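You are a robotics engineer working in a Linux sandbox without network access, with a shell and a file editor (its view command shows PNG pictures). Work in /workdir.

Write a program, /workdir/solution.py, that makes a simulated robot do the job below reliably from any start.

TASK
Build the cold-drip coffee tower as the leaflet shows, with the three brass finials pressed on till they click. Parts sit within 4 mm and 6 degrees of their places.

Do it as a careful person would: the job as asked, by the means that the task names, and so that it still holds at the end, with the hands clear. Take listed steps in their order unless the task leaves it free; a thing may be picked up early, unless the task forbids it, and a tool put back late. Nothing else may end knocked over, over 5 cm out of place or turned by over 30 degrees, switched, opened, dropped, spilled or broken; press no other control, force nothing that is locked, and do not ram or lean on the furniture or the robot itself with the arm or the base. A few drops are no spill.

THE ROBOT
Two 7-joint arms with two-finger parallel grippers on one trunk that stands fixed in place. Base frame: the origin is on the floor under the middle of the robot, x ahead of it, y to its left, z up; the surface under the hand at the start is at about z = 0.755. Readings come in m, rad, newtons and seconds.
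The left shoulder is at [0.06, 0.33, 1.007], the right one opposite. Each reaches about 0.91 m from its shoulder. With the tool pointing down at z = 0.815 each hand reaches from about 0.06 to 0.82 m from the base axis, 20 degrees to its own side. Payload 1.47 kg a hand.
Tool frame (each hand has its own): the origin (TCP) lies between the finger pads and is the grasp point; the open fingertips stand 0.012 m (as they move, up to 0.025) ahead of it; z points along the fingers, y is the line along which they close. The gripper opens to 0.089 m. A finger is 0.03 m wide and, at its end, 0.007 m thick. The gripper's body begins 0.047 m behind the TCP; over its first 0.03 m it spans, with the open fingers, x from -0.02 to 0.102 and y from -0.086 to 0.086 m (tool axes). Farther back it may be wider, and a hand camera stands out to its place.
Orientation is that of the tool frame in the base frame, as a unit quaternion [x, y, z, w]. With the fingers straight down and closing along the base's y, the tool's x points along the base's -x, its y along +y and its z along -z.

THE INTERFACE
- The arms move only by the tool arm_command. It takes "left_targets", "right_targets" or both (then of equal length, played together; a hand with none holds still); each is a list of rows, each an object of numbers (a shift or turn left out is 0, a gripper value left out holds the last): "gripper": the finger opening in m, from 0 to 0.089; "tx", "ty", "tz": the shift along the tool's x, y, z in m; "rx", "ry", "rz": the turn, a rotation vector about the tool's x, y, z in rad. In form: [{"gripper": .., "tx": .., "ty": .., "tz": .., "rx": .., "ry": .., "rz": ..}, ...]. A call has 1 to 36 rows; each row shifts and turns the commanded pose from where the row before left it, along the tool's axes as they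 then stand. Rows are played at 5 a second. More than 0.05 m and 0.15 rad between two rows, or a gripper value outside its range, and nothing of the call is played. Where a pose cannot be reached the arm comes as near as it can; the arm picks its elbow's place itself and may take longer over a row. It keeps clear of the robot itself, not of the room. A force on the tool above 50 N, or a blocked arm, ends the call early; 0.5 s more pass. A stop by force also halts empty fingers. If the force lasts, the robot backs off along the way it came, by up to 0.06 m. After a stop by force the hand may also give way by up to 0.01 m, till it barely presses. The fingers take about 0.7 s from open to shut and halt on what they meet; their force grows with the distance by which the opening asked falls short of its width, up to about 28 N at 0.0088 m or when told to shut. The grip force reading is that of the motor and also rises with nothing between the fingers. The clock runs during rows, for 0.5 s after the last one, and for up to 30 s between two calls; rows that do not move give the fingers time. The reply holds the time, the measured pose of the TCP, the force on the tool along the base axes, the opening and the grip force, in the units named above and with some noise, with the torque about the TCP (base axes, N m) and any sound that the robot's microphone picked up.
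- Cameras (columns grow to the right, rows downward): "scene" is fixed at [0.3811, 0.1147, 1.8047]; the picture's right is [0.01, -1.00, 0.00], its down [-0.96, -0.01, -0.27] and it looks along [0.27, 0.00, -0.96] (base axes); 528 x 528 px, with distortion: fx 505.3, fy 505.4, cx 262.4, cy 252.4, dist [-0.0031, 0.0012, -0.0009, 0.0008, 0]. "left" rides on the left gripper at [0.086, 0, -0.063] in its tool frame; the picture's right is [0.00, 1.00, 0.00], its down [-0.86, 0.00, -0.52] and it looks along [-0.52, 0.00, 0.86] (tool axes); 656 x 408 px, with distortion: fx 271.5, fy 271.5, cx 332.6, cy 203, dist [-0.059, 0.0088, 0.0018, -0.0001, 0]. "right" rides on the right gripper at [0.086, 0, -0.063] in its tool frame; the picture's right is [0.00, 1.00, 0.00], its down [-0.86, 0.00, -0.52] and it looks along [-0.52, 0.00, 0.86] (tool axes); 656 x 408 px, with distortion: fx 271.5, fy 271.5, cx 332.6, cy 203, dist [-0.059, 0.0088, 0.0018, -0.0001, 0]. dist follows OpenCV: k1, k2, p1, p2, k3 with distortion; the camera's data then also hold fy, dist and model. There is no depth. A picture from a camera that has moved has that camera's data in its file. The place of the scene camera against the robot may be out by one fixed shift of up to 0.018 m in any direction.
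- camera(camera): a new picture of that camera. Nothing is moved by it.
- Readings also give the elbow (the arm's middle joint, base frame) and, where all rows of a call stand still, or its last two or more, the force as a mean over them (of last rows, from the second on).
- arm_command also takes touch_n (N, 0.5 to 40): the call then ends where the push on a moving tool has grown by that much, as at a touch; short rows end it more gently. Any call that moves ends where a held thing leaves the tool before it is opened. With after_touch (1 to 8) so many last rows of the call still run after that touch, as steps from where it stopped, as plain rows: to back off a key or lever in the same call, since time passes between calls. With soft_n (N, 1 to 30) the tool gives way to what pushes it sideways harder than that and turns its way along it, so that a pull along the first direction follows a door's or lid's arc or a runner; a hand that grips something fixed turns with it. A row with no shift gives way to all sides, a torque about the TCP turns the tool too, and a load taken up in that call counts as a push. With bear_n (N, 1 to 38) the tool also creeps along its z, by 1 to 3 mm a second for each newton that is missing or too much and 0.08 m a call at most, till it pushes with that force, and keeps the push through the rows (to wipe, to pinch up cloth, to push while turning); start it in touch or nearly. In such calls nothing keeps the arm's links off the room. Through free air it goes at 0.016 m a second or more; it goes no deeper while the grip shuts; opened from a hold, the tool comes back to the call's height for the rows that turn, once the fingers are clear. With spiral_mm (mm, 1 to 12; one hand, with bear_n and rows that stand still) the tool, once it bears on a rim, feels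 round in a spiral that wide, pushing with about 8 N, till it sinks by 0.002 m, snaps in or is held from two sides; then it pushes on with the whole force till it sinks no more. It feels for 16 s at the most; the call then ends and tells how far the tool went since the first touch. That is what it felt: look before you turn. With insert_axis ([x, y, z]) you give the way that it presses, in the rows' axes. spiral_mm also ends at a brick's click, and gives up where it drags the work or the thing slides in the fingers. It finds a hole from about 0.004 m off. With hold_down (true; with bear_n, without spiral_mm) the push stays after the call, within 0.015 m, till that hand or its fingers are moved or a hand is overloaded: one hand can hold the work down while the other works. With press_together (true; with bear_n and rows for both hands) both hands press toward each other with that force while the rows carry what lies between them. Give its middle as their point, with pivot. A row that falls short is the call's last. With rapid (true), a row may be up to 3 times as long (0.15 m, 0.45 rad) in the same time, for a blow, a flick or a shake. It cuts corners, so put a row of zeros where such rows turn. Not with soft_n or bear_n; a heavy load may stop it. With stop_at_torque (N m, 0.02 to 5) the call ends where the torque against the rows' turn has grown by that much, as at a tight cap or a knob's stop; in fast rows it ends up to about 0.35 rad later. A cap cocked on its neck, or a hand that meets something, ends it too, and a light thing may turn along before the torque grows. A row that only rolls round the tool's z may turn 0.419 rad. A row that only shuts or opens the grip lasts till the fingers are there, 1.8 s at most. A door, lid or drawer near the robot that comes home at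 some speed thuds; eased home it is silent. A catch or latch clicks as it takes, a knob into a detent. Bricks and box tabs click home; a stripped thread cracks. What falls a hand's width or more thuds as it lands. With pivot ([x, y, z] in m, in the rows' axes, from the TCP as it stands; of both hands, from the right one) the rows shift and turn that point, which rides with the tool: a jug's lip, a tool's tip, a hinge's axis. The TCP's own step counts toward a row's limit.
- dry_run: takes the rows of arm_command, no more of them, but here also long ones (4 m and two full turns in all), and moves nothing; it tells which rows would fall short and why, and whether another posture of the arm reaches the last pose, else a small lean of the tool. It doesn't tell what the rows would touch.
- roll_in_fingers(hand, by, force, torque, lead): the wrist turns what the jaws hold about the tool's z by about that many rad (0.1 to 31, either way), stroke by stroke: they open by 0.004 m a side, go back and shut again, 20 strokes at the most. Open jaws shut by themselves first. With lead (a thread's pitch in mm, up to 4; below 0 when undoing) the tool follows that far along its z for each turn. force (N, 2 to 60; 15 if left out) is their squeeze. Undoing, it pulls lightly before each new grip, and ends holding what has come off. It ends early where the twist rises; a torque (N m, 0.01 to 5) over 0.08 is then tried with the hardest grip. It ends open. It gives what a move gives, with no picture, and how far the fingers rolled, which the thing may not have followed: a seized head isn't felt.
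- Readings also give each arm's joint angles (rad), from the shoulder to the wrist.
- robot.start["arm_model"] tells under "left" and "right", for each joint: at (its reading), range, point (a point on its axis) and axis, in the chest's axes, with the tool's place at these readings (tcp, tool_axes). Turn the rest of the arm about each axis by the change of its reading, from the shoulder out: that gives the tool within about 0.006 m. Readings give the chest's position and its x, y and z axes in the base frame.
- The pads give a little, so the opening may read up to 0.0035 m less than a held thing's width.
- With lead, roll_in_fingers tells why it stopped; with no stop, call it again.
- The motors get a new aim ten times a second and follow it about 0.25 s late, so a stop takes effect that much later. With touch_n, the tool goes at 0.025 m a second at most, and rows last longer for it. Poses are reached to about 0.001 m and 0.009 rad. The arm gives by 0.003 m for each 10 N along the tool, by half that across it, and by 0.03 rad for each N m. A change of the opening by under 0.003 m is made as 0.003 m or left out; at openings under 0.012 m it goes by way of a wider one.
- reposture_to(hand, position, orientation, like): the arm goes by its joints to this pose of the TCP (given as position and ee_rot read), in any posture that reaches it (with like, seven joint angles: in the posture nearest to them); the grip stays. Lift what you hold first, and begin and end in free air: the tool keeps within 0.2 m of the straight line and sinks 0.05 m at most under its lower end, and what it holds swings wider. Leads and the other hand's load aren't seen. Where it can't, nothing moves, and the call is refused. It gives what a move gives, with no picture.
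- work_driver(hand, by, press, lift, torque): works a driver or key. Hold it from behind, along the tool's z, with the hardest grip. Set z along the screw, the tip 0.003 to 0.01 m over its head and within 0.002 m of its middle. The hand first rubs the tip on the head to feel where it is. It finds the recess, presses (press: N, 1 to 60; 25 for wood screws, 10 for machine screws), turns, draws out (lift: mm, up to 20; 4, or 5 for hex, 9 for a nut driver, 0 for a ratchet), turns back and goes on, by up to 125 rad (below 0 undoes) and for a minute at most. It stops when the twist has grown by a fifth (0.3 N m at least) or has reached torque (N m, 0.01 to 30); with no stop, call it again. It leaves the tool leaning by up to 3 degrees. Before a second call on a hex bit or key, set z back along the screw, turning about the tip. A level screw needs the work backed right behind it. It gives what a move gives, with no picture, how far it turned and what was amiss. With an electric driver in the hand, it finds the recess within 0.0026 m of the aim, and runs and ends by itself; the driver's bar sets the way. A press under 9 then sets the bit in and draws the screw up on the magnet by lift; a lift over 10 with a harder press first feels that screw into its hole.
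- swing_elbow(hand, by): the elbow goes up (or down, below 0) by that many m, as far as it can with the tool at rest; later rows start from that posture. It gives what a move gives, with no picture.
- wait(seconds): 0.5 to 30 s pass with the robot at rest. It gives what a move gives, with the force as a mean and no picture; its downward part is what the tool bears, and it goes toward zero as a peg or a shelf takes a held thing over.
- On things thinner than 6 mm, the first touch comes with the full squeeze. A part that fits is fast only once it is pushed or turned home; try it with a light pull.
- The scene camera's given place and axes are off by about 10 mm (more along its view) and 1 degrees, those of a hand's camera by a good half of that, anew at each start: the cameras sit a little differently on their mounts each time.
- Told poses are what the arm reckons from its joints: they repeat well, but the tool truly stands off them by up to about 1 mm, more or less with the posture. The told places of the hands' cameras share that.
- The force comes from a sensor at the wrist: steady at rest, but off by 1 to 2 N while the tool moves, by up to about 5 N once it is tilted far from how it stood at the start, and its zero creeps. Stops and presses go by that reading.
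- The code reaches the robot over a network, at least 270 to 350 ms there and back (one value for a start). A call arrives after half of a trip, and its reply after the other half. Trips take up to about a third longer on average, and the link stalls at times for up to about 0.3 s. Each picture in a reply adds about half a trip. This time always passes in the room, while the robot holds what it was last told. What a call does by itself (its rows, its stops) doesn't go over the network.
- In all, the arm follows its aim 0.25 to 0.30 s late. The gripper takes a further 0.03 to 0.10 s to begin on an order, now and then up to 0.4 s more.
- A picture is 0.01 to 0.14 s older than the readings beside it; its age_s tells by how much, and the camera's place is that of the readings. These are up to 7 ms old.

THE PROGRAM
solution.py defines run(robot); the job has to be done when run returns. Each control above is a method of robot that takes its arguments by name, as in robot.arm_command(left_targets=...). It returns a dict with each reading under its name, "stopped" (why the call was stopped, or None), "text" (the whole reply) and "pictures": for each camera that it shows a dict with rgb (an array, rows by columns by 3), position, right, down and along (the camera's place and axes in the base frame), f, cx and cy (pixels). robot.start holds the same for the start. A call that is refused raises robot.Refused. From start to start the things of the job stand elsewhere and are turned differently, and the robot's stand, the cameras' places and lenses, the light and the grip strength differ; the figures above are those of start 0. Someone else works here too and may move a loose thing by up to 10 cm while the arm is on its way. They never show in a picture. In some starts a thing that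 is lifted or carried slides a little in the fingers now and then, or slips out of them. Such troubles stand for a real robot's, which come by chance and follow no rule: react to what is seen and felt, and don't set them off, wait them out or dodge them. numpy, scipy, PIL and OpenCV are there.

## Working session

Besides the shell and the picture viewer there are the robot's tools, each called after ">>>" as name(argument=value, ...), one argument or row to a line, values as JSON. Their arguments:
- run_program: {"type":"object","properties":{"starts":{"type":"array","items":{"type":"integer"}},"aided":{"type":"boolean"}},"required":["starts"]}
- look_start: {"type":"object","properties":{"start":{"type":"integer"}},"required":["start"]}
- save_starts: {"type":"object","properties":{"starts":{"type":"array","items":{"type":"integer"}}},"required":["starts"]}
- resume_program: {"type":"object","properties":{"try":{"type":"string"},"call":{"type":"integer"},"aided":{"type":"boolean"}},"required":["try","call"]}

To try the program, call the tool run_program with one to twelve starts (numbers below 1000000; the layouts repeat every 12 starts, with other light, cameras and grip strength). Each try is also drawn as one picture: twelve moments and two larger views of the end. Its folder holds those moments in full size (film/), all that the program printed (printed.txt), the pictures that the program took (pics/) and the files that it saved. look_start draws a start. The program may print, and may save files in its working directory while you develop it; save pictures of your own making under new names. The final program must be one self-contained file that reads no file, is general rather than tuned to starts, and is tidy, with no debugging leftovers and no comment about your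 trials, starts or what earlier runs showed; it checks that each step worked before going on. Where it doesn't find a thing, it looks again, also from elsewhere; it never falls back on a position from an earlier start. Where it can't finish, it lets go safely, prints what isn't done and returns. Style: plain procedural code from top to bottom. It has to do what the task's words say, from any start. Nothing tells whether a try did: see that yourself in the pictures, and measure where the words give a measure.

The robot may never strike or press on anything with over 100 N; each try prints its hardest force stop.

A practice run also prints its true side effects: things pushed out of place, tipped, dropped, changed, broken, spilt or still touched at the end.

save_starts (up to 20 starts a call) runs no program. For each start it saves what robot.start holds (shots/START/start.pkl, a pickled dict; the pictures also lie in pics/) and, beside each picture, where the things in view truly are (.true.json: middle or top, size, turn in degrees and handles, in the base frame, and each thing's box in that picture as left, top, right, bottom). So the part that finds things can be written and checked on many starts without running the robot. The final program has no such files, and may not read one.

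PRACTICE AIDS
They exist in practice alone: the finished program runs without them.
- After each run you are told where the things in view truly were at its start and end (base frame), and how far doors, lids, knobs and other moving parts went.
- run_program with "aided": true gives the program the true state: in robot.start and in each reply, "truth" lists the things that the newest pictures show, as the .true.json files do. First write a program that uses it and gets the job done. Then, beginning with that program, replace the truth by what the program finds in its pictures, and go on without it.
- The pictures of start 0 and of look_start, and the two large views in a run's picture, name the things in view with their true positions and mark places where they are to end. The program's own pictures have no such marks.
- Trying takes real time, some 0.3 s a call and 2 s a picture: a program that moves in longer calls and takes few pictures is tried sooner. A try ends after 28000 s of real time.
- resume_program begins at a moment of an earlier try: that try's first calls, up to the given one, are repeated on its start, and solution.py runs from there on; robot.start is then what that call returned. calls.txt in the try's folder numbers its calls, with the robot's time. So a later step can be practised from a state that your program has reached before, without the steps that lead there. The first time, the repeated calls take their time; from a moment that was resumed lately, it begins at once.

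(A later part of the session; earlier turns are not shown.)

>>> run_program(
  starts=[204,209,212,214,217,218,219,220,222,223,225,227],
)

```text
start 204: the program ran to its end; ended at 813 s after 305 calls; force stops 0; side effects: none; picture: runs/013_start204/film.png
truly, at the start (base frame, m): tower base middle [0.677, 0.092, 0.775], turned -93.0 degrees; dark post middle [0.684, 0.523, 0.822], turned -89.0 degrees; pale post middle [0.735, 0.472, 0.818], turned -89.0 degrees; dark post middle [0.687, 0.418, 0.822], turned -89.0 degrees; pale post middle [0.737, 0.374, 0.818], turned -89.0 degrees; dark post middle [0.689, 0.328, 0.822], turned -89.0 degrees; pale post middle [0.739, 0.284, 0.818], turned -89.0 degrees; tower bracket middle [0.584, 0.466, 0.765], turned -89.0 degrees; tower bracket middle [0.611, 0.349, 0.765], turned -29.0 degrees; amber carafe middle [0.713, -0.115, 0.801], turned -92.0 degrees; coffee chamber middle [0.71, -0.205, 0.794], turned -92.0 degrees; ceramic filter middle [0.578, -0.116, 0.793], turned -92.0 degrees; drip nozzle middle [0.779, -0.202, 0.775], turned -89.0 degrees; water reservoir middle [0.708, -0.295, 0.803], turned -92.0 degrees; reservoir lid middle [0.573, -0.296, 0.773], turned -92.0 degrees; brass finial middle [0.634, -0.158, 0.773], turned -92.0 degrees
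truly, at the end (base frame, m): tower base middle [0.677, 0.092, 0.775], turned -93.0 degrees; dark post middle [0.642, 0.038, 0.841], turned -115.0 degrees; pale post middle [0.642, 0.038, 0.947], turned -146.0 degrees; dark post middle [0.648, 0.15, 0.841], turned -136.0 degrees; pale post middle [0.648, 0.15, 0.947], turned -105.0 degrees; dark post middle [0.741, 0.088, 0.841], turned -138.0 degrees; pale post middle [0.741, 0.088, 0.947], turned -129.0 degrees; tower bracket middle [0.693, 0.091, 0.986], turned -93.0 degrees; tower bracket middle [0.67, 0.107, 0.884], turned 27.0 degrees; amber carafe middle [0.677, 0.092, 0.82], turned -47.0 degrees; coffee chamber middle [0.677, 0.093, 0.911], turned 3.0 degrees; ceramic filter middle [0.678, 0.093, 0.926], turned -48.0 degrees; drip nozzle middle [0.677, 0.093, 0.989], turned -32.0 degrees; water reservoir middle [0.677, 0.093, 1.039], turned -107.0 degrees; reservoir lid middle [0.676, 0.093, 1.088], turned 7.0 degrees; brass finial middle [0.741, 0.088, 1.004], turned -140.0 degrees
The tower is built and its three finials have clicked.

real 1916 s

start 209: the program ran to its end; ended at 2297 s after 722 calls; force stops 0; side effects: none; picture: runs/013_start209/film.png
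truly, at the start (base frame, m): tower base middle [0.605, -0.023, 0.775], turned -95.0 degrees; dark post middle [0.64, 0.414, 0.822], turned -94.0 degrees; pale post middle [0.686, 0.359, 0.818], turned -94.0 degrees; dark post middle [0.634, 0.309, 0.822], turned -94.0 degrees; pale post middle [0.68, 0.261, 0.818], turned -94.0 degrees; dark post middle [0.628, 0.22, 0.822], turned -94.0 degrees; pale post middle [0.674, 0.172, 0.818], turned -94.0 degrees; tower bracket middle [0.536, 0.367, 0.765], turned -94.0 degrees; tower bracket middle [0.552, 0.247, 0.765], turned -34.0 degrees; amber carafe middle [0.66, -0.2, 0.801], turned -90.0 degrees; coffee chamber middle [0.66, -0.29, 0.794], turned -90.0 degrees; ceramic filter middle [0.525, -0.205, 0.793], turned -90.0 degrees; drip nozzle middle [0.433, -0.358, 0.775], turned 149.0 degrees; water reservoir middle [0.66, -0.38, 0.803], turned -90.0 degrees; reservoir lid middle [0.525, -0.385, 0.773], turned -90.0 degrees; brass finial middle [0.582, -0.245, 0.773], turned -90.0 degrees
truly, at the end (base frame, m): tower base middle [0.605, -0.023, 0.775], turned -95.0 degrees; dark post middle [0.568, -0.075, 0.841], turned -122.0 degrees; dark post middle [0.577, 0.035, 0.841], turned -134.0 degrees; dark post middle [0.669, -0.029, 0.841], turned -154.0 degrees; tower bracket middle [0.536, 0.367, 0.765], turned -94.0 degrees; amber carafe middle [0.604, -0.023, 0.82], turned -120.0 degrees; drip nozzle middle [0.433, -0.358, 0.775], turned 149.0 degrees; water reservoir middle [0.66, -0.38, 0.803], turned -90.0 degrees; reservoir lid middle [0.525, -0.385, 0.773], turned -90.0 degrees; brass finial middle [0.582, -0.245, 0.773], turned -90.0 degrees; brass finial middle [0.582, -0.295, 0.773], turned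 -90.0 degrees; brass finial middle [0.582, -0.345, 0.773], turned -90.0 degrees; cream serving tray middle [0.585, 0.297, 0.764], turned -94.0 degrees; cream serving tray middle [0.59, -0.295, 0.771], turned -90.0 degrees
Not done: placing the pale post, bracket, finial, nozzle, reservoir, lid.

real 4287 s

start 212: the program ran to its end; ended at 2550 s after 801 calls; force stops 1, the hardest at 152 N; side effects: ct high on the floor; ct low on the floor; ct high on the floor; ct low on the floor; ct high on the floor; ct bracket on the floor; picture: runs/013_start212/film.png
truly, at the start (base frame, m): tower base middle [0.576, 0.093, 0.775], turned -90.0 degrees; dark post middle [0.645, 0.515, 0.822], turned -97.0 degrees; pale post middle [0.686, 0.457, 0.818], turned -97.0 degrees; dark post middle [0.631, 0.411, 0.822], turned -97.0 degrees; pale post middle [0.674, 0.36, 0.818], turned -97.0 degrees; dark post middle [0.619, 0.321, 0.822], turned -97.0 degrees; pale post middle [0.662, 0.27, 0.818], turned -97.0 degrees; tower bracket middle [0.537, 0.474, 0.765], turned -97.0 degrees; tower bracket middle [0.545, 0.354, 0.765], turned -37.0 degrees; amber carafe middle [0.66, -0.1, 0.801], turned -90.0 degrees; coffee chamber middle [0.66, -0.19, 0.794], turned -90.0 degrees; ceramic filter middle [0.525, -0.105, 0.793], turned -90.0 degrees; drip nozzle middle [0.451, -0.282, 0.775], turned 38.0 degrees; water reservoir middle [0.66, -0.28, 0.803], turned -90.0 degrees; reservoir lid middle [0.525, -0.285, 0.773], turned -90.0 degrees; brass finial middle [0.582, -0.145, 0.773], turned -90.0 degrees
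truly, at the end (base frame, m): tower base middle [0.526, 0.104, 0.775], turned -124.0 degrees; dark post middle [0.133, 0.172, 0.057], turned -85.0 degrees; dark post middle [0.4, 0.256, 0.011], turned -92.0 degrees; pale post middle [-0.321, 0.608, 0.011], turned 177.0 degrees; pale post middle [0.468, -0.275, 0.068], turned 46.0 degrees; tower bracket middle [0.467, -0.23, 0.027], turned 16.0 degrees; tower bracket middle [0.464, 0.074, 0.024], turned -75.0 degrees; amber carafe middle [0.525, 0.105, 0.82], turned -153.0 degrees; water reservoir middle [-10.172, 12.565, -59.988], turned -45.0 degrees; brass finial middle [1.044, -1.316, 0.01], turned 52.0 degrees; cream serving tray middle [0.581, 0.402, 0.764], turned -97.0 degrees; cream serving tray middle [0.59, -0.195, 0.771], turned -90.0 degrees
Not done: placing the lid.

real 6302 s

start 214: the program ran to its end; ended at 825 s after 303 calls; force stops 0; side effects: none; picture: runs/013_start214/film.png
truly, at the start (base frame, m): tower base middle [0.667, 0.132, 0.775], turned -87.0 degrees; dark post middle [0.679, 0.571, 0.822], turned -88.0 degrees; pale post middle [0.731, 0.521, 0.818], turned -88.0 degrees; dark post middle [0.684, 0.466, 0.822], turned -88.0 degrees; pale post middle [0.735, 0.423, 0.818], turned -88.0 degrees; dark post middle [0.688, 0.376, 0.822], turned -88.0 degrees; pale post middle [0.738, 0.333, 0.818], turned -88.0 degrees; tower bracket middle [0.58, 0.513, 0.765], turned -88.0 degrees; tower bracket middle [0.609, 0.396, 0.765], turned -28.0 degrees; amber carafe middle [0.719, -0.063, 0.801], turned -91.0 degrees; coffee chamber middle [0.717, -0.153, 0.794], turned -91.0 degrees; ceramic filter middle [0.584, -0.066, 0.793], turned -91.0 degrees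; drip nozzle middle [0.499, -0.127, 0.775], turned -155.0 degrees; water reservoir middle [0.716, -0.243, 0.803], turned -91.0 degrees; reservoir lid middle [0.58, -0.246, 0.773], turned -91.0 degrees; brass finial middle [0.64, -0.107, 0.773], turned -91.0 degrees
truly, at the end (base frame, m): tower base middle [0.667, 0.132, 0.775], turned -87.0 degrees; dark post middle [0.633, 0.187, 0.841], turned -141.0 degrees; pale post middle [0.633, 0.187, 0.947], turned -132.0 degrees; dark post middle [0.638, 0.075, 0.841], turned -102.0 degrees; pale post middle [0.638, 0.075, 0.947], turned -122.0 degrees; tower bracket middle [0.684, 0.133, 0.986], turned -87.0 degrees; tower bracket middle [0.66, 0.118, 0.884], turned 152.0 degrees; amber carafe middle [0.667, 0.132, 0.82], turned -34.0 degrees; coffee chamber middle [0.668, 0.133, 0.911], turned -24.0 degrees; ceramic filter middle [0.667, 0.132, 0.926], turned -127.0 degrees; drip nozzle middle [0.667, 0.133, 0.989], turned -138.0 degrees; water reservoir middle [0.667, 0.133, 1.039], turned -15.0 degrees; reservoir lid middle [0.667, 0.133, 1.088], turned -4.0 degrees; brass finial middle [0.732, 0.136, 1.004], turned -136.0 degrees; brass finial middle [0.633, 0.187, 1.004], turned -29.0 degrees; brass finial middle [0.638, 0.075, 1.004], turned 4.0 degrees
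The tower is built and its three finials have clicked.

real 1969 s

start 217: the program ran to its end; ended at 812 s after 312 calls; force stops 0; side effects: none; picture: runs/013_start217/film.png
truly, at the start (base frame, m): tower base middle [0.677, -0.034, 0.775], turned -97.0 degrees; dark post middle [0.679, 0.369, 0.822], turned -87.0 degrees; pale post middle [0.731, 0.319, 0.818], turned -87.0 degrees; dark post middle [0.685, 0.264, 0.822], turned -87.0 degrees; pale post middle [0.736, 0.222, 0.818], turned -87.0 degrees; dark post middle [0.69, 0.174, 0.822], turned -87.0 degrees; pale post middle [0.742, 0.132, 0.818], turned -87.0 degrees; tower bracket middle [0.58, 0.309, 0.765], turned -87.0 degrees; tower bracket middle [0.611, 0.192, 0.765], turned -27.0 degrees; amber carafe middle [0.71, -0.25, 0.801], turned -90.0 degrees; coffee chamber middle [0.71, -0.34, 0.794], turned -90.0 degrees; ceramic filter middle [0.575, -0.255, 0.793], turned -90.0 degrees; drip nozzle middle [0.657, -0.498, 0.775], turned -119.0 degrees; water reservoir middle [0.71, -0.43, 0.803], turned -90.0 degrees; reservoir lid middle [0.575, -0.435, 0.773], turned -90.0 degrees; brass finial middle [0.632, -0.295, 0.773], turned -90.0 degrees
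truly, at the end (base frame, m): tower base middle [0.677, -0.034, 0.775], turned -97.0 degrees; dark post middle [0.638, -0.086, 0.841], turned -153.0 degrees; pale post middle [0.638, -0.086, 0.947], turned -83.0 degrees; dark post middle [0.652, 0.025, 0.841], turned -114.0 degrees; pale post middle [0.652, 0.025, 0.947], turned -124.0 degrees; dark post middle [0.741, -0.042, 0.841], turned -136.0 degrees; pale post middle [0.741, -0.042, 0.947], turned -155.0 degrees; tower bracket middle [0.693, -0.037, 0.986], turned -97.0 degrees; tower bracket middle [0.67, -0.019, 0.884], turned 23.0 degrees; amber carafe middle [0.677, -0.035, 0.82], turned -114.0 degrees; coffee chamber middle [0.677, -0.034, 0.911], turned -24.0 degrees; ceramic filter middle [0.677, -0.034, 0.926], turned -47.0 degrees; drip nozzle middle [0.678, -0.035, 0.989], turned -134.0 degrees; water reservoir middle [0.678, -0.035, 1.039], turned -105.0 degrees; reservoir lid middle [0.677, -0.034, 1.088], turned 5.0 degrees; brass finial middle [0.741, -0.042, 1.004], turned -139.0 degrees
The tower is built and its three finials have clicked.

real 1911 s

start 218: the program ran to its end; ended at 811 s after 292 calls; force stops 0; side effects: none; picture: runs/013_start218/film.png
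truly, at the start (base frame, m): tower base middle [0.606, 0.007, 0.775], turned -91.0 degrees; dark post middle [0.641, 0.439, 0.822], turned -93.0 degrees; pale post middle [0.687, 0.384, 0.818], turned -93.0 degrees; dark post middle [0.635, 0.334, 0.822], turned -93.0 degrees; pale post middle [0.681, 0.287, 0.818], turned -93.0 degrees; dark post middle [0.629, 0.244, 0.822], turned -93.0 degrees; pale post middle [0.676, 0.197, 0.818], turned -93.0 degrees; tower bracket middle [0.536, 0.391, 0.765], turned -93.0 degrees; tower bracket middle [0.553, 0.272, 0.765], turned -33.0 degrees; amber carafe middle [0.66, -0.2, 0.801], turned -90.0 degrees; coffee chamber middle [0.66, -0.29, 0.794], turned -90.0 degrees; ceramic filter middle [0.525, -0.205, 0.793], turned -90.0 degrees; drip nozzle middle [0.432, -0.247, 0.775], turned 96.0 degrees; water reservoir middle [0.66, -0.38, 0.803], turned -90.0 degrees; reservoir lid middle [0.525, -0.385, 0.773], turned -90.0 degrees; brass finial middle [0.582, -0.245, 0.773], turned -90.0 degrees
truly, at the end (base frame, m): tower base middle [0.606, 0.007, 0.775], turned -91.0 degrees; dark post middle [0.573, -0.048, 0.841], turned -120.0 degrees; pale post middle [0.573, -0.048, 0.947], turned -130.0 degrees; dark post middle [0.575, 0.063, 0.841], turned -131.0 degrees; pale post middle [0.575, 0.063, 0.947], turned -121.0 degrees; dark post middle [0.671, 0.006, 0.841], turned -131.0 degrees; pale post middle [0.671, 0.006, 0.947], turned -61.0 degrees; tower bracket middle [0.623, 0.006, 0.986], turned -91.0 degrees; tower bracket middle [0.599, 0.021, 0.884], turned 29.0 degrees; amber carafe middle [0.606, 0.006, 0.82], turned -108.0 degrees; coffee chamber middle [0.607, 0.007, 0.911], turned -70.0 degrees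; ceramic filter middle [0.607, 0.008, 0.926], turned -98.0 degrees; drip nozzle middle [0.607, 0.007, 0.989], turned -172.0 degrees; water reservoir middle [0.607, 0.007, 1.039], turned -9.0 degrees; reservoir lid middle [0.608, 0.008, 1.088], turned 11.0 degrees; brass finial middle [0.671, 0.006, 1.004], turned -132.0 degrees
The tower is built and its three finials have clicked.

real 1934 s

start 219: the program ran to its end; ended at 752 s after 279 calls; force stops 0; side effects: none; picture: runs/013_start219/film.png
truly, at the start (base frame, m): tower base middle [0.611, -0.031, 0.775], turned -86.0 degrees; dark post middle [0.642, 0.373, 0.822], turned -96.0 degrees; pale post middle [0.685, 0.315, 0.818], turned -96.0 degrees; dark post middle [0.631, 0.268, 0.822], turned -96.0 degrees; pale post middle [0.675, 0.218, 0.818], turned -96.0 degrees; dark post middle [0.621, 0.179, 0.822], turned -96.0 degrees; pale post middle [0.665, 0.129, 0.818], turned -96.0 degrees; tower bracket middle [0.535, 0.33, 0.765], turned -96.0 degrees; tower bracket middle [0.546, 0.21, 0.765], turned -36.0 degrees; amber carafe middle [0.66, -0.25, 0.801], turned -90.0 degrees; coffee chamber middle [0.66, -0.34, 0.794], turned -90.0 degrees; ceramic filter middle [0.525, -0.255, 0.793], turned -90.0 degrees; drip nozzle middle [0.48, -0.302, 0.778], turned -70.0 degrees; water reservoir middle [0.66, -0.43, 0.803], turned -90.0 degrees; reservoir lid middle [0.525, -0.435, 0.773], turned -90.0 degrees; brass finial middle [0.582, -0.295, 0.773], turned -90.0 degrees
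truly, at the end (base frame, m): tower base middle [0.611, -0.031, 0.775], turned -86.0 degrees; dark post middle [0.575, 0.023, 0.841], turned -117.0 degrees; pale post middle [0.575, 0.023, 0.947], turned -127.0 degrees; dark post middle [0.583, -0.088, 0.841], turned 175.0 degrees; pale post middle [0.583, -0.088, 0.947], turned -85.0 degrees; dark post middle [0.675, -0.026, 0.841], turned -146.0 degrees; pale post middle [0.675, -0.026, 0.947], turned -156.0 degrees; tower bracket middle [0.627, -0.029, 0.986], turned -86.0 degrees; tower bracket middle [0.602, -0.017, 0.884], turned 34.0 degrees; amber carafe middle [0.612, -0.031, 0.82], turned -111.0 degrees; coffee chamber middle [0.611, -0.03, 0.911], turned -22.0 degrees; ceramic filter middle [0.611, -0.03, 0.926], turned -41.0 degrees; drip nozzle middle [0.611, -0.031, 0.989], turned -75.0 degrees; water reservoir middle [0.611, -0.03, 1.039], turned -102.0 degrees; reservoir lid middle [0.612, -0.03, 1.088], turned -111.0 degrees; brass finial middle [0.675, -0.026, 1.004], turned -134.0 degrees
The tower is built and its three finials have clicked.

real 1892 s

start 220: the program ran to its end; ended at 753 s after 287 calls; force stops 0; side effects: none; picture: runs/013_start220/film.png
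truly, at the start (base frame, m): tower base middle [0.625, 0.049, 0.775], turned -86.0 degrees; dark post middle [0.646, 0.465, 0.822], turned -93.0 degrees; pale post middle [0.692, 0.41, 0.818], turned -93.0 degrees; dark post middle [0.641, 0.36, 0.822], turned -93.0 degrees; pale post middle [0.688, 0.313, 0.818], turned -93.0 degrees; dark post middle [0.636, 0.27, 0.822], turned -93.0 degrees; pale post middle [0.683, 0.223, 0.818], turned -93.0 degrees; tower bracket middle [0.542, 0.416, 0.765], turned -93.0 degrees; tower bracket middle [0.56, 0.297, 0.765], turned -33.0 degrees; amber carafe middle [0.66, -0.15, 0.801], turned -90.0 degrees; coffee chamber middle [0.66, -0.24, 0.794], turned -90.0 degrees; ceramic filter middle [0.525, -0.155, 0.793], turned -90.0 degrees; drip nozzle middle [0.752, -0.282, 0.775], turned -50.0 degrees; water reservoir middle [0.66, -0.33, 0.803], turned -90.0 degrees; reservoir lid middle [0.525, -0.335, 0.773], turned -90.0 degrees; brass finial middle [0.582, -0.195, 0.773], turned -90.0 degrees
truly, at the end (base frame, m): tower base middle [0.625, 0.049, 0.775], turned -86.0 degrees; dark post middle [0.588, 0.102, 0.841], turned -136.0 degrees; pale post middle [0.588, 0.103, 0.947], turned -126.0 degrees; dark post middle [0.596, -0.008, 0.841], turned 165.0 degrees; pale post middle [0.596, -0.009, 0.947], turned -125.0 degrees; pale post middle [0.689, 0.054, 0.947], turned -147.0 degrees; tower bracket middle [0.641, 0.051, 0.986], turned -86.0 degrees; tower bracket middle [0.615, 0.063, 0.884], turned 34.0 degrees; amber carafe middle [0.624, 0.049, 0.82], turned -106.0 degrees; coffee chamber middle [0.624, 0.049, 0.911], turned -15.0 degrees; ceramic filter middle [0.624, 0.05, 0.926], turned -63.0 degrees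; drip nozzle middle [0.625, 0.05, 0.989], turned -56.0 degrees; water reservoir middle [0.625, 0.049, 1.039], turned -8.0 degrees; reservoir lid middle [0.625, 0.05, 1.088], turned 6.0 degrees; brass finial middle [0.689, 0.054, 1.004], turned -147.0 degrees; brass finial middle [0.596, -0.009, 1.004], turned -149.0 degrees
The tower is built and its three finials have clicked.

real 1882 s

start 222: the program ran to its end; ended at 744 s after 277 calls; force stops 0; side effects: none; picture: runs/013_start222/film.png
truly, at the start (base frame, m): tower base middle [0.65, 0.102, 0.775], turned -100.0 degrees; dark post middle [0.673, 0.523, 0.822], turned -85.0 degrees; pale post middle [0.727, 0.475, 0.818], turned -85.0 degrees; dark post middle [0.683, 0.418, 0.822], turned -85.0 degrees; pale post middle [0.736, 0.378, 0.818], turned -85.0 degrees; dark post middle [0.691, 0.328, 0.822], turned -85.0 degrees; pale post middle [0.744, 0.288, 0.818], turned -85.0 degrees; tower bracket middle [0.577, 0.46, 0.765], turned -85.0 degrees; tower bracket middle [0.611, 0.344, 0.765], turned -25.0 degrees; amber carafe middle [0.717, -0.119, 0.801], turned -94.0 degrees; coffee chamber middle [0.711, -0.208, 0.794], turned -94.0 degrees; ceramic filter middle [0.582, -0.113, 0.793], turned -94.0 degrees; drip nozzle middle [0.534, -0.368, 0.775], turned -80.0 degrees; water reservoir middle [0.704, -0.298, 0.803], turned -94.0 degrees; reservoir lid middle [0.569, -0.293, 0.773], turned -94.0 degrees; brass finial middle [0.636, -0.158, 0.773], turned -94.0 degrees
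truly, at the end (base frame, m): tower base middle [0.65, 0.102, 0.775], turned -100.0 degrees; dark post middle [0.608, 0.053, 0.841], turned -122.0 degrees; pale post middle [0.608, 0.053, 0.947], turned -122.0 degrees; dark post middle [0.628, 0.163, 0.841], turned -141.0 degrees; pale post middle [0.628, 0.163, 0.947], turned -100.0 degrees; dark post middle [0.713, 0.09, 0.841], turned -135.0 degrees; pale post middle [0.714, 0.09, 0.947], turned -135.0 degrees; tower bracket middle [0.666, 0.099, 0.986], turned -101.0 degrees; tower bracket middle [0.644, 0.117, 0.884], turned 20.0 degrees; amber carafe middle [0.649, 0.102, 0.82], turned -108.0 degrees; coffee chamber middle [0.65, 0.102, 0.911], turned -18.0 degrees; ceramic filter middle [0.65, 0.102, 0.926], turned -57.0 degrees; drip nozzle middle [0.65, 0.102, 0.989], turned 16.0 degrees; water reservoir middle [0.65, 0.101, 1.039], turned -108.0 degrees; reservoir lid middle [0.65, 0.102, 1.088], turned -8.0 degrees; brass finial middle [0.714, 0.09, 1.004], turned -132.0 degrees
The tower is built and its three finials have clicked.

real 1834 s

start 223: the program ran to its end; ended at 771 s after 288 calls; force stops 0; side effects: none; picture: runs/013_start223/film.png
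truly, at the start (base frame, m): tower base middle [0.589, -0.027, 0.775], turned -82.0 degrees; dark post middle [0.634, 0.373, 0.822], turned -90.0 degrees; pale post middle [0.684, 0.321, 0.818], turned -90.0 degrees; dark post middle [0.635, 0.268, 0.822], turned -90.0 degrees; pale post middle [0.685, 0.223, 0.818], turned -90.0 degrees; dark post middle [0.636, 0.178, 0.822], turned -90.0 degrees; pale post middle [0.685, 0.133, 0.818], turned -90.0 degrees; tower bracket middle [0.533, 0.318, 0.765], turned -90.0 degrees; tower bracket middle [0.558, 0.2, 0.765], turned -30.0 degrees; amber carafe middle [0.67, -0.254, 0.801], turned -91.0 degrees; coffee chamber middle [0.669, -0.344, 0.794], turned -91.0 degrees; ceramic filter middle [0.535, -0.257, 0.793], turned -91.0 degrees; drip nozzle middle [0.417, -0.395, 0.775], turned -124.0 degrees; water reservoir middle [0.667, -0.434, 0.803], turned -91.0 degrees; reservoir lid middle [0.532, -0.437, 0.773], turned -91.0 degrees; brass finial middle [0.591, -0.298, 0.773], turned -91.0 degrees
truly, at the end (base frame, m): tower base middle [0.589, -0.027, 0.775], turned -82.0 degrees; dark post middle [0.549, 0.023, 0.841], turned -122.0 degrees; pale post middle [0.549, 0.023, 0.947], turned -121.0 degrees; dark post middle [0.565, -0.087, 0.841], turned -179.0 degrees; pale post middle [0.565, -0.087, 0.947], turned -119.0 degrees; dark post middle [0.653, -0.018, 0.841], turned -100.0 degrees; pale post middle [0.653, -0.018, 0.947], turned -132.0 degrees; tower bracket middle [0.605, -0.025, 0.986], turned -82.0 degrees; tower bracket middle [0.579, -0.014, 0.884], turned 38.0 degrees; amber carafe middle [0.589, -0.027, 0.82], turned -111.0 degrees; coffee chamber middle [0.589, -0.027, 0.911], turned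 -20.0 degrees; ceramic filter middle [0.589, -0.028, 0.926], turned 29.0 degrees; drip nozzle middle [0.589, -0.027, 0.989], turned -155.0 degrees; water reservoir middle [0.589, -0.027, 1.039], turned -31.0 degrees; reservoir lid middle [0.59, -0.026, 1.088], turned -107.0 degrees; brass finial middle [0.653, -0.018, 1.004], turned -133.0 degrees
The tower is built and its three finials have clicked.

real 1868 s

start 225: the program ran to its end; ended at 732 s after 276 calls; force stops 0; side effects: none; picture: runs/013_start225/film.png
truly, at the start (base frame, m): tower base middle [0.611, 0.088, 0.775], turned -88.0 degrees; dark post middle [0.638, 0.515, 0.822], turned -90.0 degrees; pale post middle [0.687, 0.463, 0.818], turned -90.0 degrees; dark post middle [0.638, 0.41, 0.822], turned -90.0 degrees; pale post middle [0.687, 0.365, 0.818], turned -90.0 degrees; dark post middle [0.638, 0.32, 0.822], turned -90.0 degrees; pale post middle [0.687, 0.275, 0.818], turned -90.0 degrees; tower bracket middle [0.536, 0.461, 0.765], turned -90.0 degrees; tower bracket middle [0.56, 0.343, 0.765], turned -30.0 degrees; amber carafe middle [0.66, -0.1, 0.801], turned -90.0 degrees; coffee chamber middle [0.66, -0.19, 0.794], turned -90.0 degrees; ceramic filter middle [0.525, -0.105, 0.793], turned -90.0 degrees; drip nozzle middle [0.433, -0.262, 0.775], turned 18.0 degrees; water reservoir middle [0.66, -0.28, 0.803], turned -90.0 degrees; reservoir lid middle [0.525, -0.285, 0.773], turned -90.0 degrees; brass finial middle [0.582, -0.145, 0.773], turned -90.0 degrees
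truly, at the end (base frame, m): tower base middle [0.611, 0.088, 0.775], turned -88.0 degrees; dark post middle [0.576, 0.143, 0.841], turned -139.0 degrees; pale post middle [0.576, 0.143, 0.947], turned -119.0 degrees; dark post middle [0.581, 0.032, 0.841], turned -109.0 degrees; pale post middle [0.582, 0.032, 0.947], turned -120.0 degrees; dark post middle [0.675, 0.091, 0.841], turned -91.0 degrees; pale post middle [0.676, 0.091, 0.947], turned -101.0 degrees; tower bracket middle [0.627, 0.089, 0.986], turned -87.0 degrees; tower bracket middle [0.602, 0.102, 0.884], turned 33.0 degrees; amber carafe middle [0.611, 0.088, 0.82], turned -103.0 degrees; coffee chamber middle [0.611, 0.089, 0.911], turned -13.0 degrees; ceramic filter middle [0.611, 0.089, 0.926], turned -103.0 degrees; drip nozzle middle [0.611, 0.088, 0.989], turned 106.0 degrees; water reservoir middle [0.611, 0.089, 1.039], turned -3.0 degrees; reservoir lid middle [0.611, 0.089, 1.088], turned -3.0 degrees; brass finial middle [0.676, 0.091, 1.004], turned -145.0 degrees
The tower is built and its three finials have clicked.

real 1872 s

start 227: the program ran to its end; ended at 836 s after 313 calls; force stops 0; side effects: none; picture: runs/013_start227/film.png
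truly, at the start (base frame, m): tower base middle [0.603, 0.109, 0.775], turned -93.0 degrees; dark post middle [0.623, 0.519, 0.822], turned -86.0 degrees; pale post middle [0.676, 0.471, 0.818], turned -86.0 degrees; dark post middle [0.631, 0.414, 0.822], turned -86.0 degrees; pale post middle [0.683, 0.373, 0.818], turned -86.0 degrees; dark post middle [0.638, 0.324, 0.822], turned -86.0 degrees; pale post middle [0.69, 0.283, 0.818], turned -86.0 degrees; tower bracket middle [0.526, 0.457, 0.765], turned -86.0 degrees; tower bracket middle [0.559, 0.341, 0.765], turned -26.0 degrees; amber carafe middle [0.66, -0.1, 0.801], turned -90.0 degrees; coffee chamber middle [0.66, -0.19, 0.794], turned -90.0 degrees; ceramic filter middle [0.525, -0.105, 0.793], turned -90.0 degrees; drip nozzle middle [0.638, -0.351, 0.775], turned 52.0 degrees; water reservoir middle [0.66, -0.28, 0.803], turned -90.0 degrees; reservoir lid middle [0.525, -0.285, 0.773], turned -90.0 degrees; brass finial middle [0.582, -0.145, 0.773], turned -90.0 degrees
truly, at the end (base frame, m): tower base middle [0.603, 0.109, 0.775], turned -93.0 degrees; dark post middle [0.567, 0.055, 0.841], turned -113.0 degrees; pale post middle [0.567, 0.055, 0.947], turned -124.0 degrees; dark post middle [0.574, 0.166, 0.841], turned -133.0 degrees; pale post middle [0.574, 0.167, 0.947], turned -103.0 degrees; dark post middle [0.667, 0.105, 0.841], turned -106.0 degrees; pale post middle [0.667, 0.105, 0.947], turned -105.0 degrees; tower bracket middle [0.619, 0.108, 0.986], turned -93.0 degrees; tower bracket middle [0.596, 0.123, 0.884], turned 27.0 degrees; amber carafe middle [0.603, 0.108, 0.82], turned -101.0 degrees; coffee chamber middle [0.603, 0.109, 0.911], turned -11.0 degrees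; ceramic filter middle [0.603, 0.109, 0.926], turned -101.0 degrees; drip nozzle middle [0.603, 0.109, 0.989], turned 35.0 degrees; water reservoir middle [0.603, 0.109, 1.039], turned -1.0 degrees; reservoir lid middle [0.604, 0.11, 1.088], turned -107.0 degrees; brass finial middle [0.667, 0.105, 1.004], turned -124.0 degrees
The tower is built and its three finials have clicked.

real 2019 s
```

```bash
cd /workdir; for r in runs/013_*; do case $r in *209|*212) continue;; esac; echo "== $r"; cut -c1-170 $r/brief.txt | sed 's/np.float64//g' | grep -v '^$'; done; echo; cut -c1-200 runs/013_start212/brief.txt | sed 's/np.float64//g' | head -70
```

```text
== runs/013_start204
  59.0 survey True pics 12 lacking [] real 725 s
 437.7 !! bracket#11 thud stopped in row 7 (left hand): the held thing left the tool; the commanded pose i
 437.7   lower bracket#11 False tries 0 foot-seat [-109.   373.6    0.8]
 452.4 recognise 1 5 s [('bracket', [570.0, 466.0, 765.0], 0, 0.63)]
 619.5   sits finial#13 True ['a 0.42 off [-0.8 -0.3 -0.7] tilt 0.3', 'a 0.63 off [ 0.3 -0.2  2.4] tilt 0.6'] 
== runs/013_start214
  56.2 survey True pics 12 lacking [] real 731 s
 648.3 == nozzle#15 left open 46.4 pick [ 468. -124.  784.] [-184.  -18.] place [ 672. -167.  806.] [-50.  31.] SPOT 66 hold (26.4, 27, 35) skew -0 cost 3.5 12.9 s
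 704.6 recognise 1 13 s [('nozzle', [661.0, -152.0, 777.0], 43, 0.64)]
 704.6 == nozzle#15 right open 46.4 pick [ 674. -168.  806.] [-49.   0.] place [ 664.  129. 1024.] [57. 43.] seat cost 0.4 1.3 s
 774.3   grip reservoir#16 a 0.83 slid [  0.2   0.1 -21.6] 
== runs/013_start217
  56.2 survey True pics 12 lacking [] real 657 s
 421.1 !! bracket#11 None stopped in row 5 (left hand): the held thing left the tool; the commanded pose i
 435.6 recognise 1 9 s [('bracket', [563.0, 311.0, 765.0], 0, 0.58)]
 459.8 !! bracket#11 None stopped in row 5 (left hand): the held thing left the tool; the commanded pose i
 459.8   lower bracket#11 False tries 0 foot-seat [-114.4  345.6  -53.3]
 473.9 recognise 1 21 s [('bracket', [562.0, 312.0, 765.0], 0, 0.59)]
== runs/013_start218
  58.3 survey True pics 12 lacking [] real 732 s
 224.6   sits dark post#4 True ['a 0.41 off [ 0.9  0.4 -0.2] tilt 0.3', 'a 0.68 off [1.1 0.1 0. ] tilt 0.1'] 
 272.9 !! chamber#6 not there, a 0.04 
 287.5 recognise 1 48 s [('chamber', [631.0, -219.0, 794.0], 0, 0.62)]
== runs/013_start219
  57.8 survey True pics 12 lacking [] real 767 s
 635.3 == nozzle#15 right open 46.4 pick [ 497. -279.  800.] [ 53. -24.] place [ 608.  -39. 1024.] [68. 41.] seat cost 0.7 1.1 s
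== runs/013_start220
  54.2 survey True pics 12 lacking [] real 690 s
 457.2 !! finial#12 None stopped in row 4 (right hand): the held thing left the tool; the commanded pose 
 457.2   lower finial#12 False tries 0 foot-seat [-106.9 -248.9  -93.9]
 470.8 recognise 1 3 s [('finial', [576.0, -192.0, 773.0], 0, 0.76)]
== runs/013_start222
  57.4 survey True pics 12 lacking [] real 696 s
== runs/013_start223
  55.4 survey True pics 12 lacking [] real 720 s
 222.8   grip bracket#5 a 0.42 slid [ 0.1 -0.1 -6.7] 
 508.9 !! finial#13 not there, a 0.04 
 523.4 recognise 1 2 s [('finial', [690.0, -348.0, 773.0], 0, 0.65)]
 635.5   sits finial#14 True ['a 0.39 off [-1.2 -0.1  0.7] tilt 0.5', 'a 0.63 off [-0.2  0.9  2.1] tilt 0.1'] 
== runs/013_start225
  55.5 survey True pics 12 lacking [] real 736 s
== runs/013_start227
 133.8 survey True pics 24 lacking [] real 824 s
 760.6 !! lid#17 not there, a 0.07 
 775.5 recognise 1 22 s [('lid', [578.0, -301.0, 774.0], 0, 0.82)]


  56.4 survey True pics 12 lacking [] real 730 s
 734.1 !! lid#17 thud stopped in row 19 (right hand): the held thing left the tool; the commanded pose
 734.1   lower lid#17 False tries 0 foot-seat [-11.1 -84.1  27.9]
 764.8 recognise 1 15 s [('lid', [658.0, 24.0, 781.0], 39, 0.59)]
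 764.8 == lid#17 right open 39.5 pick [666.  12. 807.] [-59.  -6.] place [ 572.   89. 1118.] [39. 33.] seat cost 2.7 8.3 s
 828.0 !! lid#17 crash, pop, pop, thud, thud, thud, thud stopped in row 12 (right hand): the force on the tool passed its limit at 152 N 
 828.0   lower lid#17 False tries 0 foot-seat [-121.2  -46.1  -90.9]
 829.5 !! lid#17 crash, thud, thud, thud, thud 
 848.2 recognise 1 14 s []
 905.4 recognise 1 86 s []
 979.8 recognise 1 127 s []
 979.8 !! no plan lid#17
1035.6 recognise 1 22 s []
1099.3 recognise 1 95 s []
1174.0 recognise 1 130 s []
1174.0 !! no plan lid#17
1225.1 recognise 1 16 s []
1282.5 recognise 1 104 s []
1357.2 recognise 1 138 s [('lid', [489.0, 59.0, 767.0], 23, 0.22)]
1399.9 recognise 1 7 s []
1399.9 !! no plan lid#17
1424.1 recognise 1 17 s []
1482.7 recognise 1 92 s []
1557.3 recognise 1 122 s []
1557.3 !! no plan lid#17
1612.5 recognise 1 19 s []
1675.0 recognise 1 105 s []
1749.6 recognise 1 139 s []
1749.6 !! no plan lid#17
1801.4 recognise 1 19 s []
1862.2 recognise 1 99 s []
1937.0 recognise 1 141 s []
1937.0 !! no plan lid#17
1992.2 recognise 1 18 s []
2051.8 recognise 1 103 s []
2126.6 recognise 1 144 s [('lid', [487.0, 56.0, 759.0], 41, 0.24)]
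2172.7 recognise 1 13 s []
2172.7 !! no plan lid#17
2203.3 recognise 1 20 s []
2266.6 recognise 1 104 s []
2341.4 recognise 1 143 s [('lid', [488.0, 60.0, 767.0], 24, 0.21)]
2384.1 recognise 1 15 s []
2384.1 !! no plan lid#17
2415.7 recognise 1 18 s []
2475.6 recognise 1 85 s []
2549.9 recognise 1 120 s []
```

```bash
cd /workdir; awk '$1>=728 && $1<=832' runs/013_start212/log.txt | sed 's/np.float64//g' | cut -c1-215
```

```text
 734.1     arm_com r 25 [ 563.1    8.2 1145.7] [19.3 30. ] F [-0.2  0.1 -0.4] w 5.2 0.0 q [ 0.9  0.1 -0.3  1.6 -0.2  0.9  0.4] sag [ 3. -4.  0.] thud stopped in row 19 (right hand): the held thing left the tool; the
 734.1 !! lid#17 thud stopped in row 19 (right hand): the held thing left the tool; the commanded pose
 734.1   lower lid#17 False tries 0 foot-seat [-11.1 -84.1  27.9]
 735.6     arm_com r 2 [ 563.2    8.2 1145.8] [19.2 30.1] F [-0.1 -0.4  0.1] w 25.2 0.1 q [ 0.9  0.1 -0.3  1.6 -0.2  0.9  0.4] sag [ 3. -5.  0.]   
 737.7     arm_com r 6 [ 563.1    7.9 1178.4] [19.2 30.1] F [ 0.   0.  -0.3] w 25.2 0.0 q [ 0.9  0.1 -0.3  1.5 -0.2  1.   0.3] sag [ 3. -5. -0.]   
 739.2     arm_com r 3 [ 563.     7.9 1178.4] [19.2 30.1] F [ 0.2  0.1 -0.4] w 25.2 0.0 q [ 0.9  0.1 -0.3  1.5 -0.2  1.   0.3] sag [ 3. -5. -0.]   
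 743.5     arm_com r 17 [ 449.1 -449.7 1051.9] [-0.1 25.1] F [ 0.2  0.1 -0.1] w 25.2 0.1 q [ 0.5 -0.8 -0.7  2.4 -0.5  0.9  0.1] sag [ 31. 155.  37.]   
 745.6     repostu r 0 [ 449.5 -449.8 1049.4] [ 0.1 25. ] F [ 0.6 -0.2 -0.2] w 25.2 0.1 q [-0.3 -0.6 -0.   2.5  0.2  0.8 -0.5] sag [ 2.  4. -0.]   
 751.1     arm_com l 19 [447.1  45.1 929.6] [ 7.4 24.8] F [-1.3  0.  -0.4] w 29.9 0.1 q [-0.6 -0.4  1.3  2.4  0.   0.6  0.8] sag [65. 73. 16.]   
 751.1   pic 81
 756.0     arm_com l 14 [558.8 -69.7 930.1] [-32.4   9.7] F [-1.4 -0.3 -0.5] w 29.9 0.0 q [-0.   0.7  1.   1.5 -0.7  1.1  0.5] sag [-73. -77.  33.]   
 757.6     swing_e l 0.033 [558.  -70.  929.2] [-32.4   9.6] F [-1.3 -0.6 -0.3] w 29.9 0.1 q [ 0.4  0.5  0.4  1.5 -0.3  1.   0.3] sag [-26. -30.   5.]   
 758.9     arm_com l 2 [558.4 -69.5 929.1] [-32.4   9.6] F [-1.5 -0.2 -0.3] w 29.9 0.2 q [ 0.4  0.5  0.4  1.5 -0.3  1.   0.3] sag [-26. -30.   5.]   
 758.9   pic 82
 764.8     arm_com l 17 [571.3 -26.4 930.2] [47.4 39.7] F [-1.4  0.  -0.1] w 29.9 0.1 q [ 0.8  0.6  0.1  1.4 -0.8  1.3  2. ] sag [-8. -6.  1.]   
 764.8   pic 83
 764.8 recognise 1 15 s [('lid', [658.0, 24.0, 781.0], 39, 0.59)]
 764.8 == lid#17 right open 39.5 pick [666.  12. 807.] [-59.  -6.] place [ 572.   89. 1118.] [39. 33.] seat cost 2.7 8.3 s
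 797.3     arm_com l 27 [ 450.3  449.9 1050.4] [ 0.1 25. ] F [-1.2 -0.3 -0.5] w 29.9 0.0 q [ 0.7 -0.9 -0.8  2.4 -0.7  1.   0.2] sag [  29. -193.   59.]   
 799.5     repostu l 0 [ 450.4  449.9 1049.7] [ 0.  24.8] F [-1.1 -0.3 -0.5] w 29.9 0.1 q [-0.3 -0.6 -0.   2.5  0.2  0.8 -0.5] sag [ 1. -4.  0.]   
 804.3     arm_com r 19 [667.4  12.2 878.7] [-59.4  -5.9] F [ 0.   0.  -0.4] w 39.1 0.0 q [ 0.3  1.   0.5  0.8 -0.3  1.4  1.7] sag [-18.  31.   8.]   
 804.3   pic 84
 804.3   relocate True a 0.67 moved [-0.4 -1.2 -0. ] 
 809.6     arm_com r 19 [665.4  11.2 807.6] [-59.4  -5.9] F [-0.1  0.1 -0.1] w 39.1 0.1 q [ 0.2  1.1  0.5  1.  -0.3  1.2  1.7] sag [-20.  38.  10.]   
 809.6   pic 85
 809.6   relocate True a 0.53 moved [-1.5 -0.3  0. ] 
 811.7     arm_com r 3 [664.1  11.6 807.7] [-59.4  -5.9] F [ 0.4 -0.3 -0.4] w 39.1 0.0 q [ 0.2  1.1  0.5  1.  -0.3  1.2  1.7] sag [-21.  39.  10.]   
 813.4     arm_com r 2 [664.2  11.6 807.8] [-58.9  -5.9] F [ 0.7 -0.5 -0.2] w 15.9 22.2 q [ 0.2  1.1  0.5  1.  -0.3  1.2  1.7] sag [-21.  38.  10.]   
 815.3     arm_com r 5 [664.2  11.6 832.2] [-58.9  -5.9] F [ 0.4  0.1 -0.4] w 15.9 22.8 q [ 0.2  1.   0.5  1.  -0.3  1.2  1.7] sag [-21.  37.  10.]   
 828.0     arm_com r 23 [ 469.9   42.4 1025. ] [-16.8   3.5] F [ 0.2 -0.3 -1.1] w 0.0 2.1 q [ 0.1  0.3  0.8  1.6 -0.3  1.3  1.2] sag [-33.  32.   5.] crash, pop, pop, thud, thud, thud, thud stopped in row 12 (right 
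 828.0 !! lid#17 crash, pop, pop, thud, thud, thud, thud stopped in row 12 (right hand): the force on the tool passed its limit at 152 N 
 828.0   lower lid#17 False tries 0 foot-seat [-121.2  -46.1  -90.9]
 829.5     arm_com r 2 [ 471.1   41.6 1026. ] [-16.7   3.8] F [ 0.2 -0.4 -0.2] w 24.9 0.0 q [ 0.1  0.3  0.8  1.6 -0.3  1.3  1.2] sag [-34.  31.   5.] crash, thud, thud, thud, thud  
 829.5 !! lid#17 crash, thud, thud, thud, thud 
 831.6     arm_com r 6 [ 470.7   42.  1058.9] [-16.7   3.8] F [ 0.4 -0.4 -0.8] w 24.9 0.0 q [ 0.1  0.3  0.8  1.5 -0.3  1.4  1.2] sag [-33.  30.   5.]   
```

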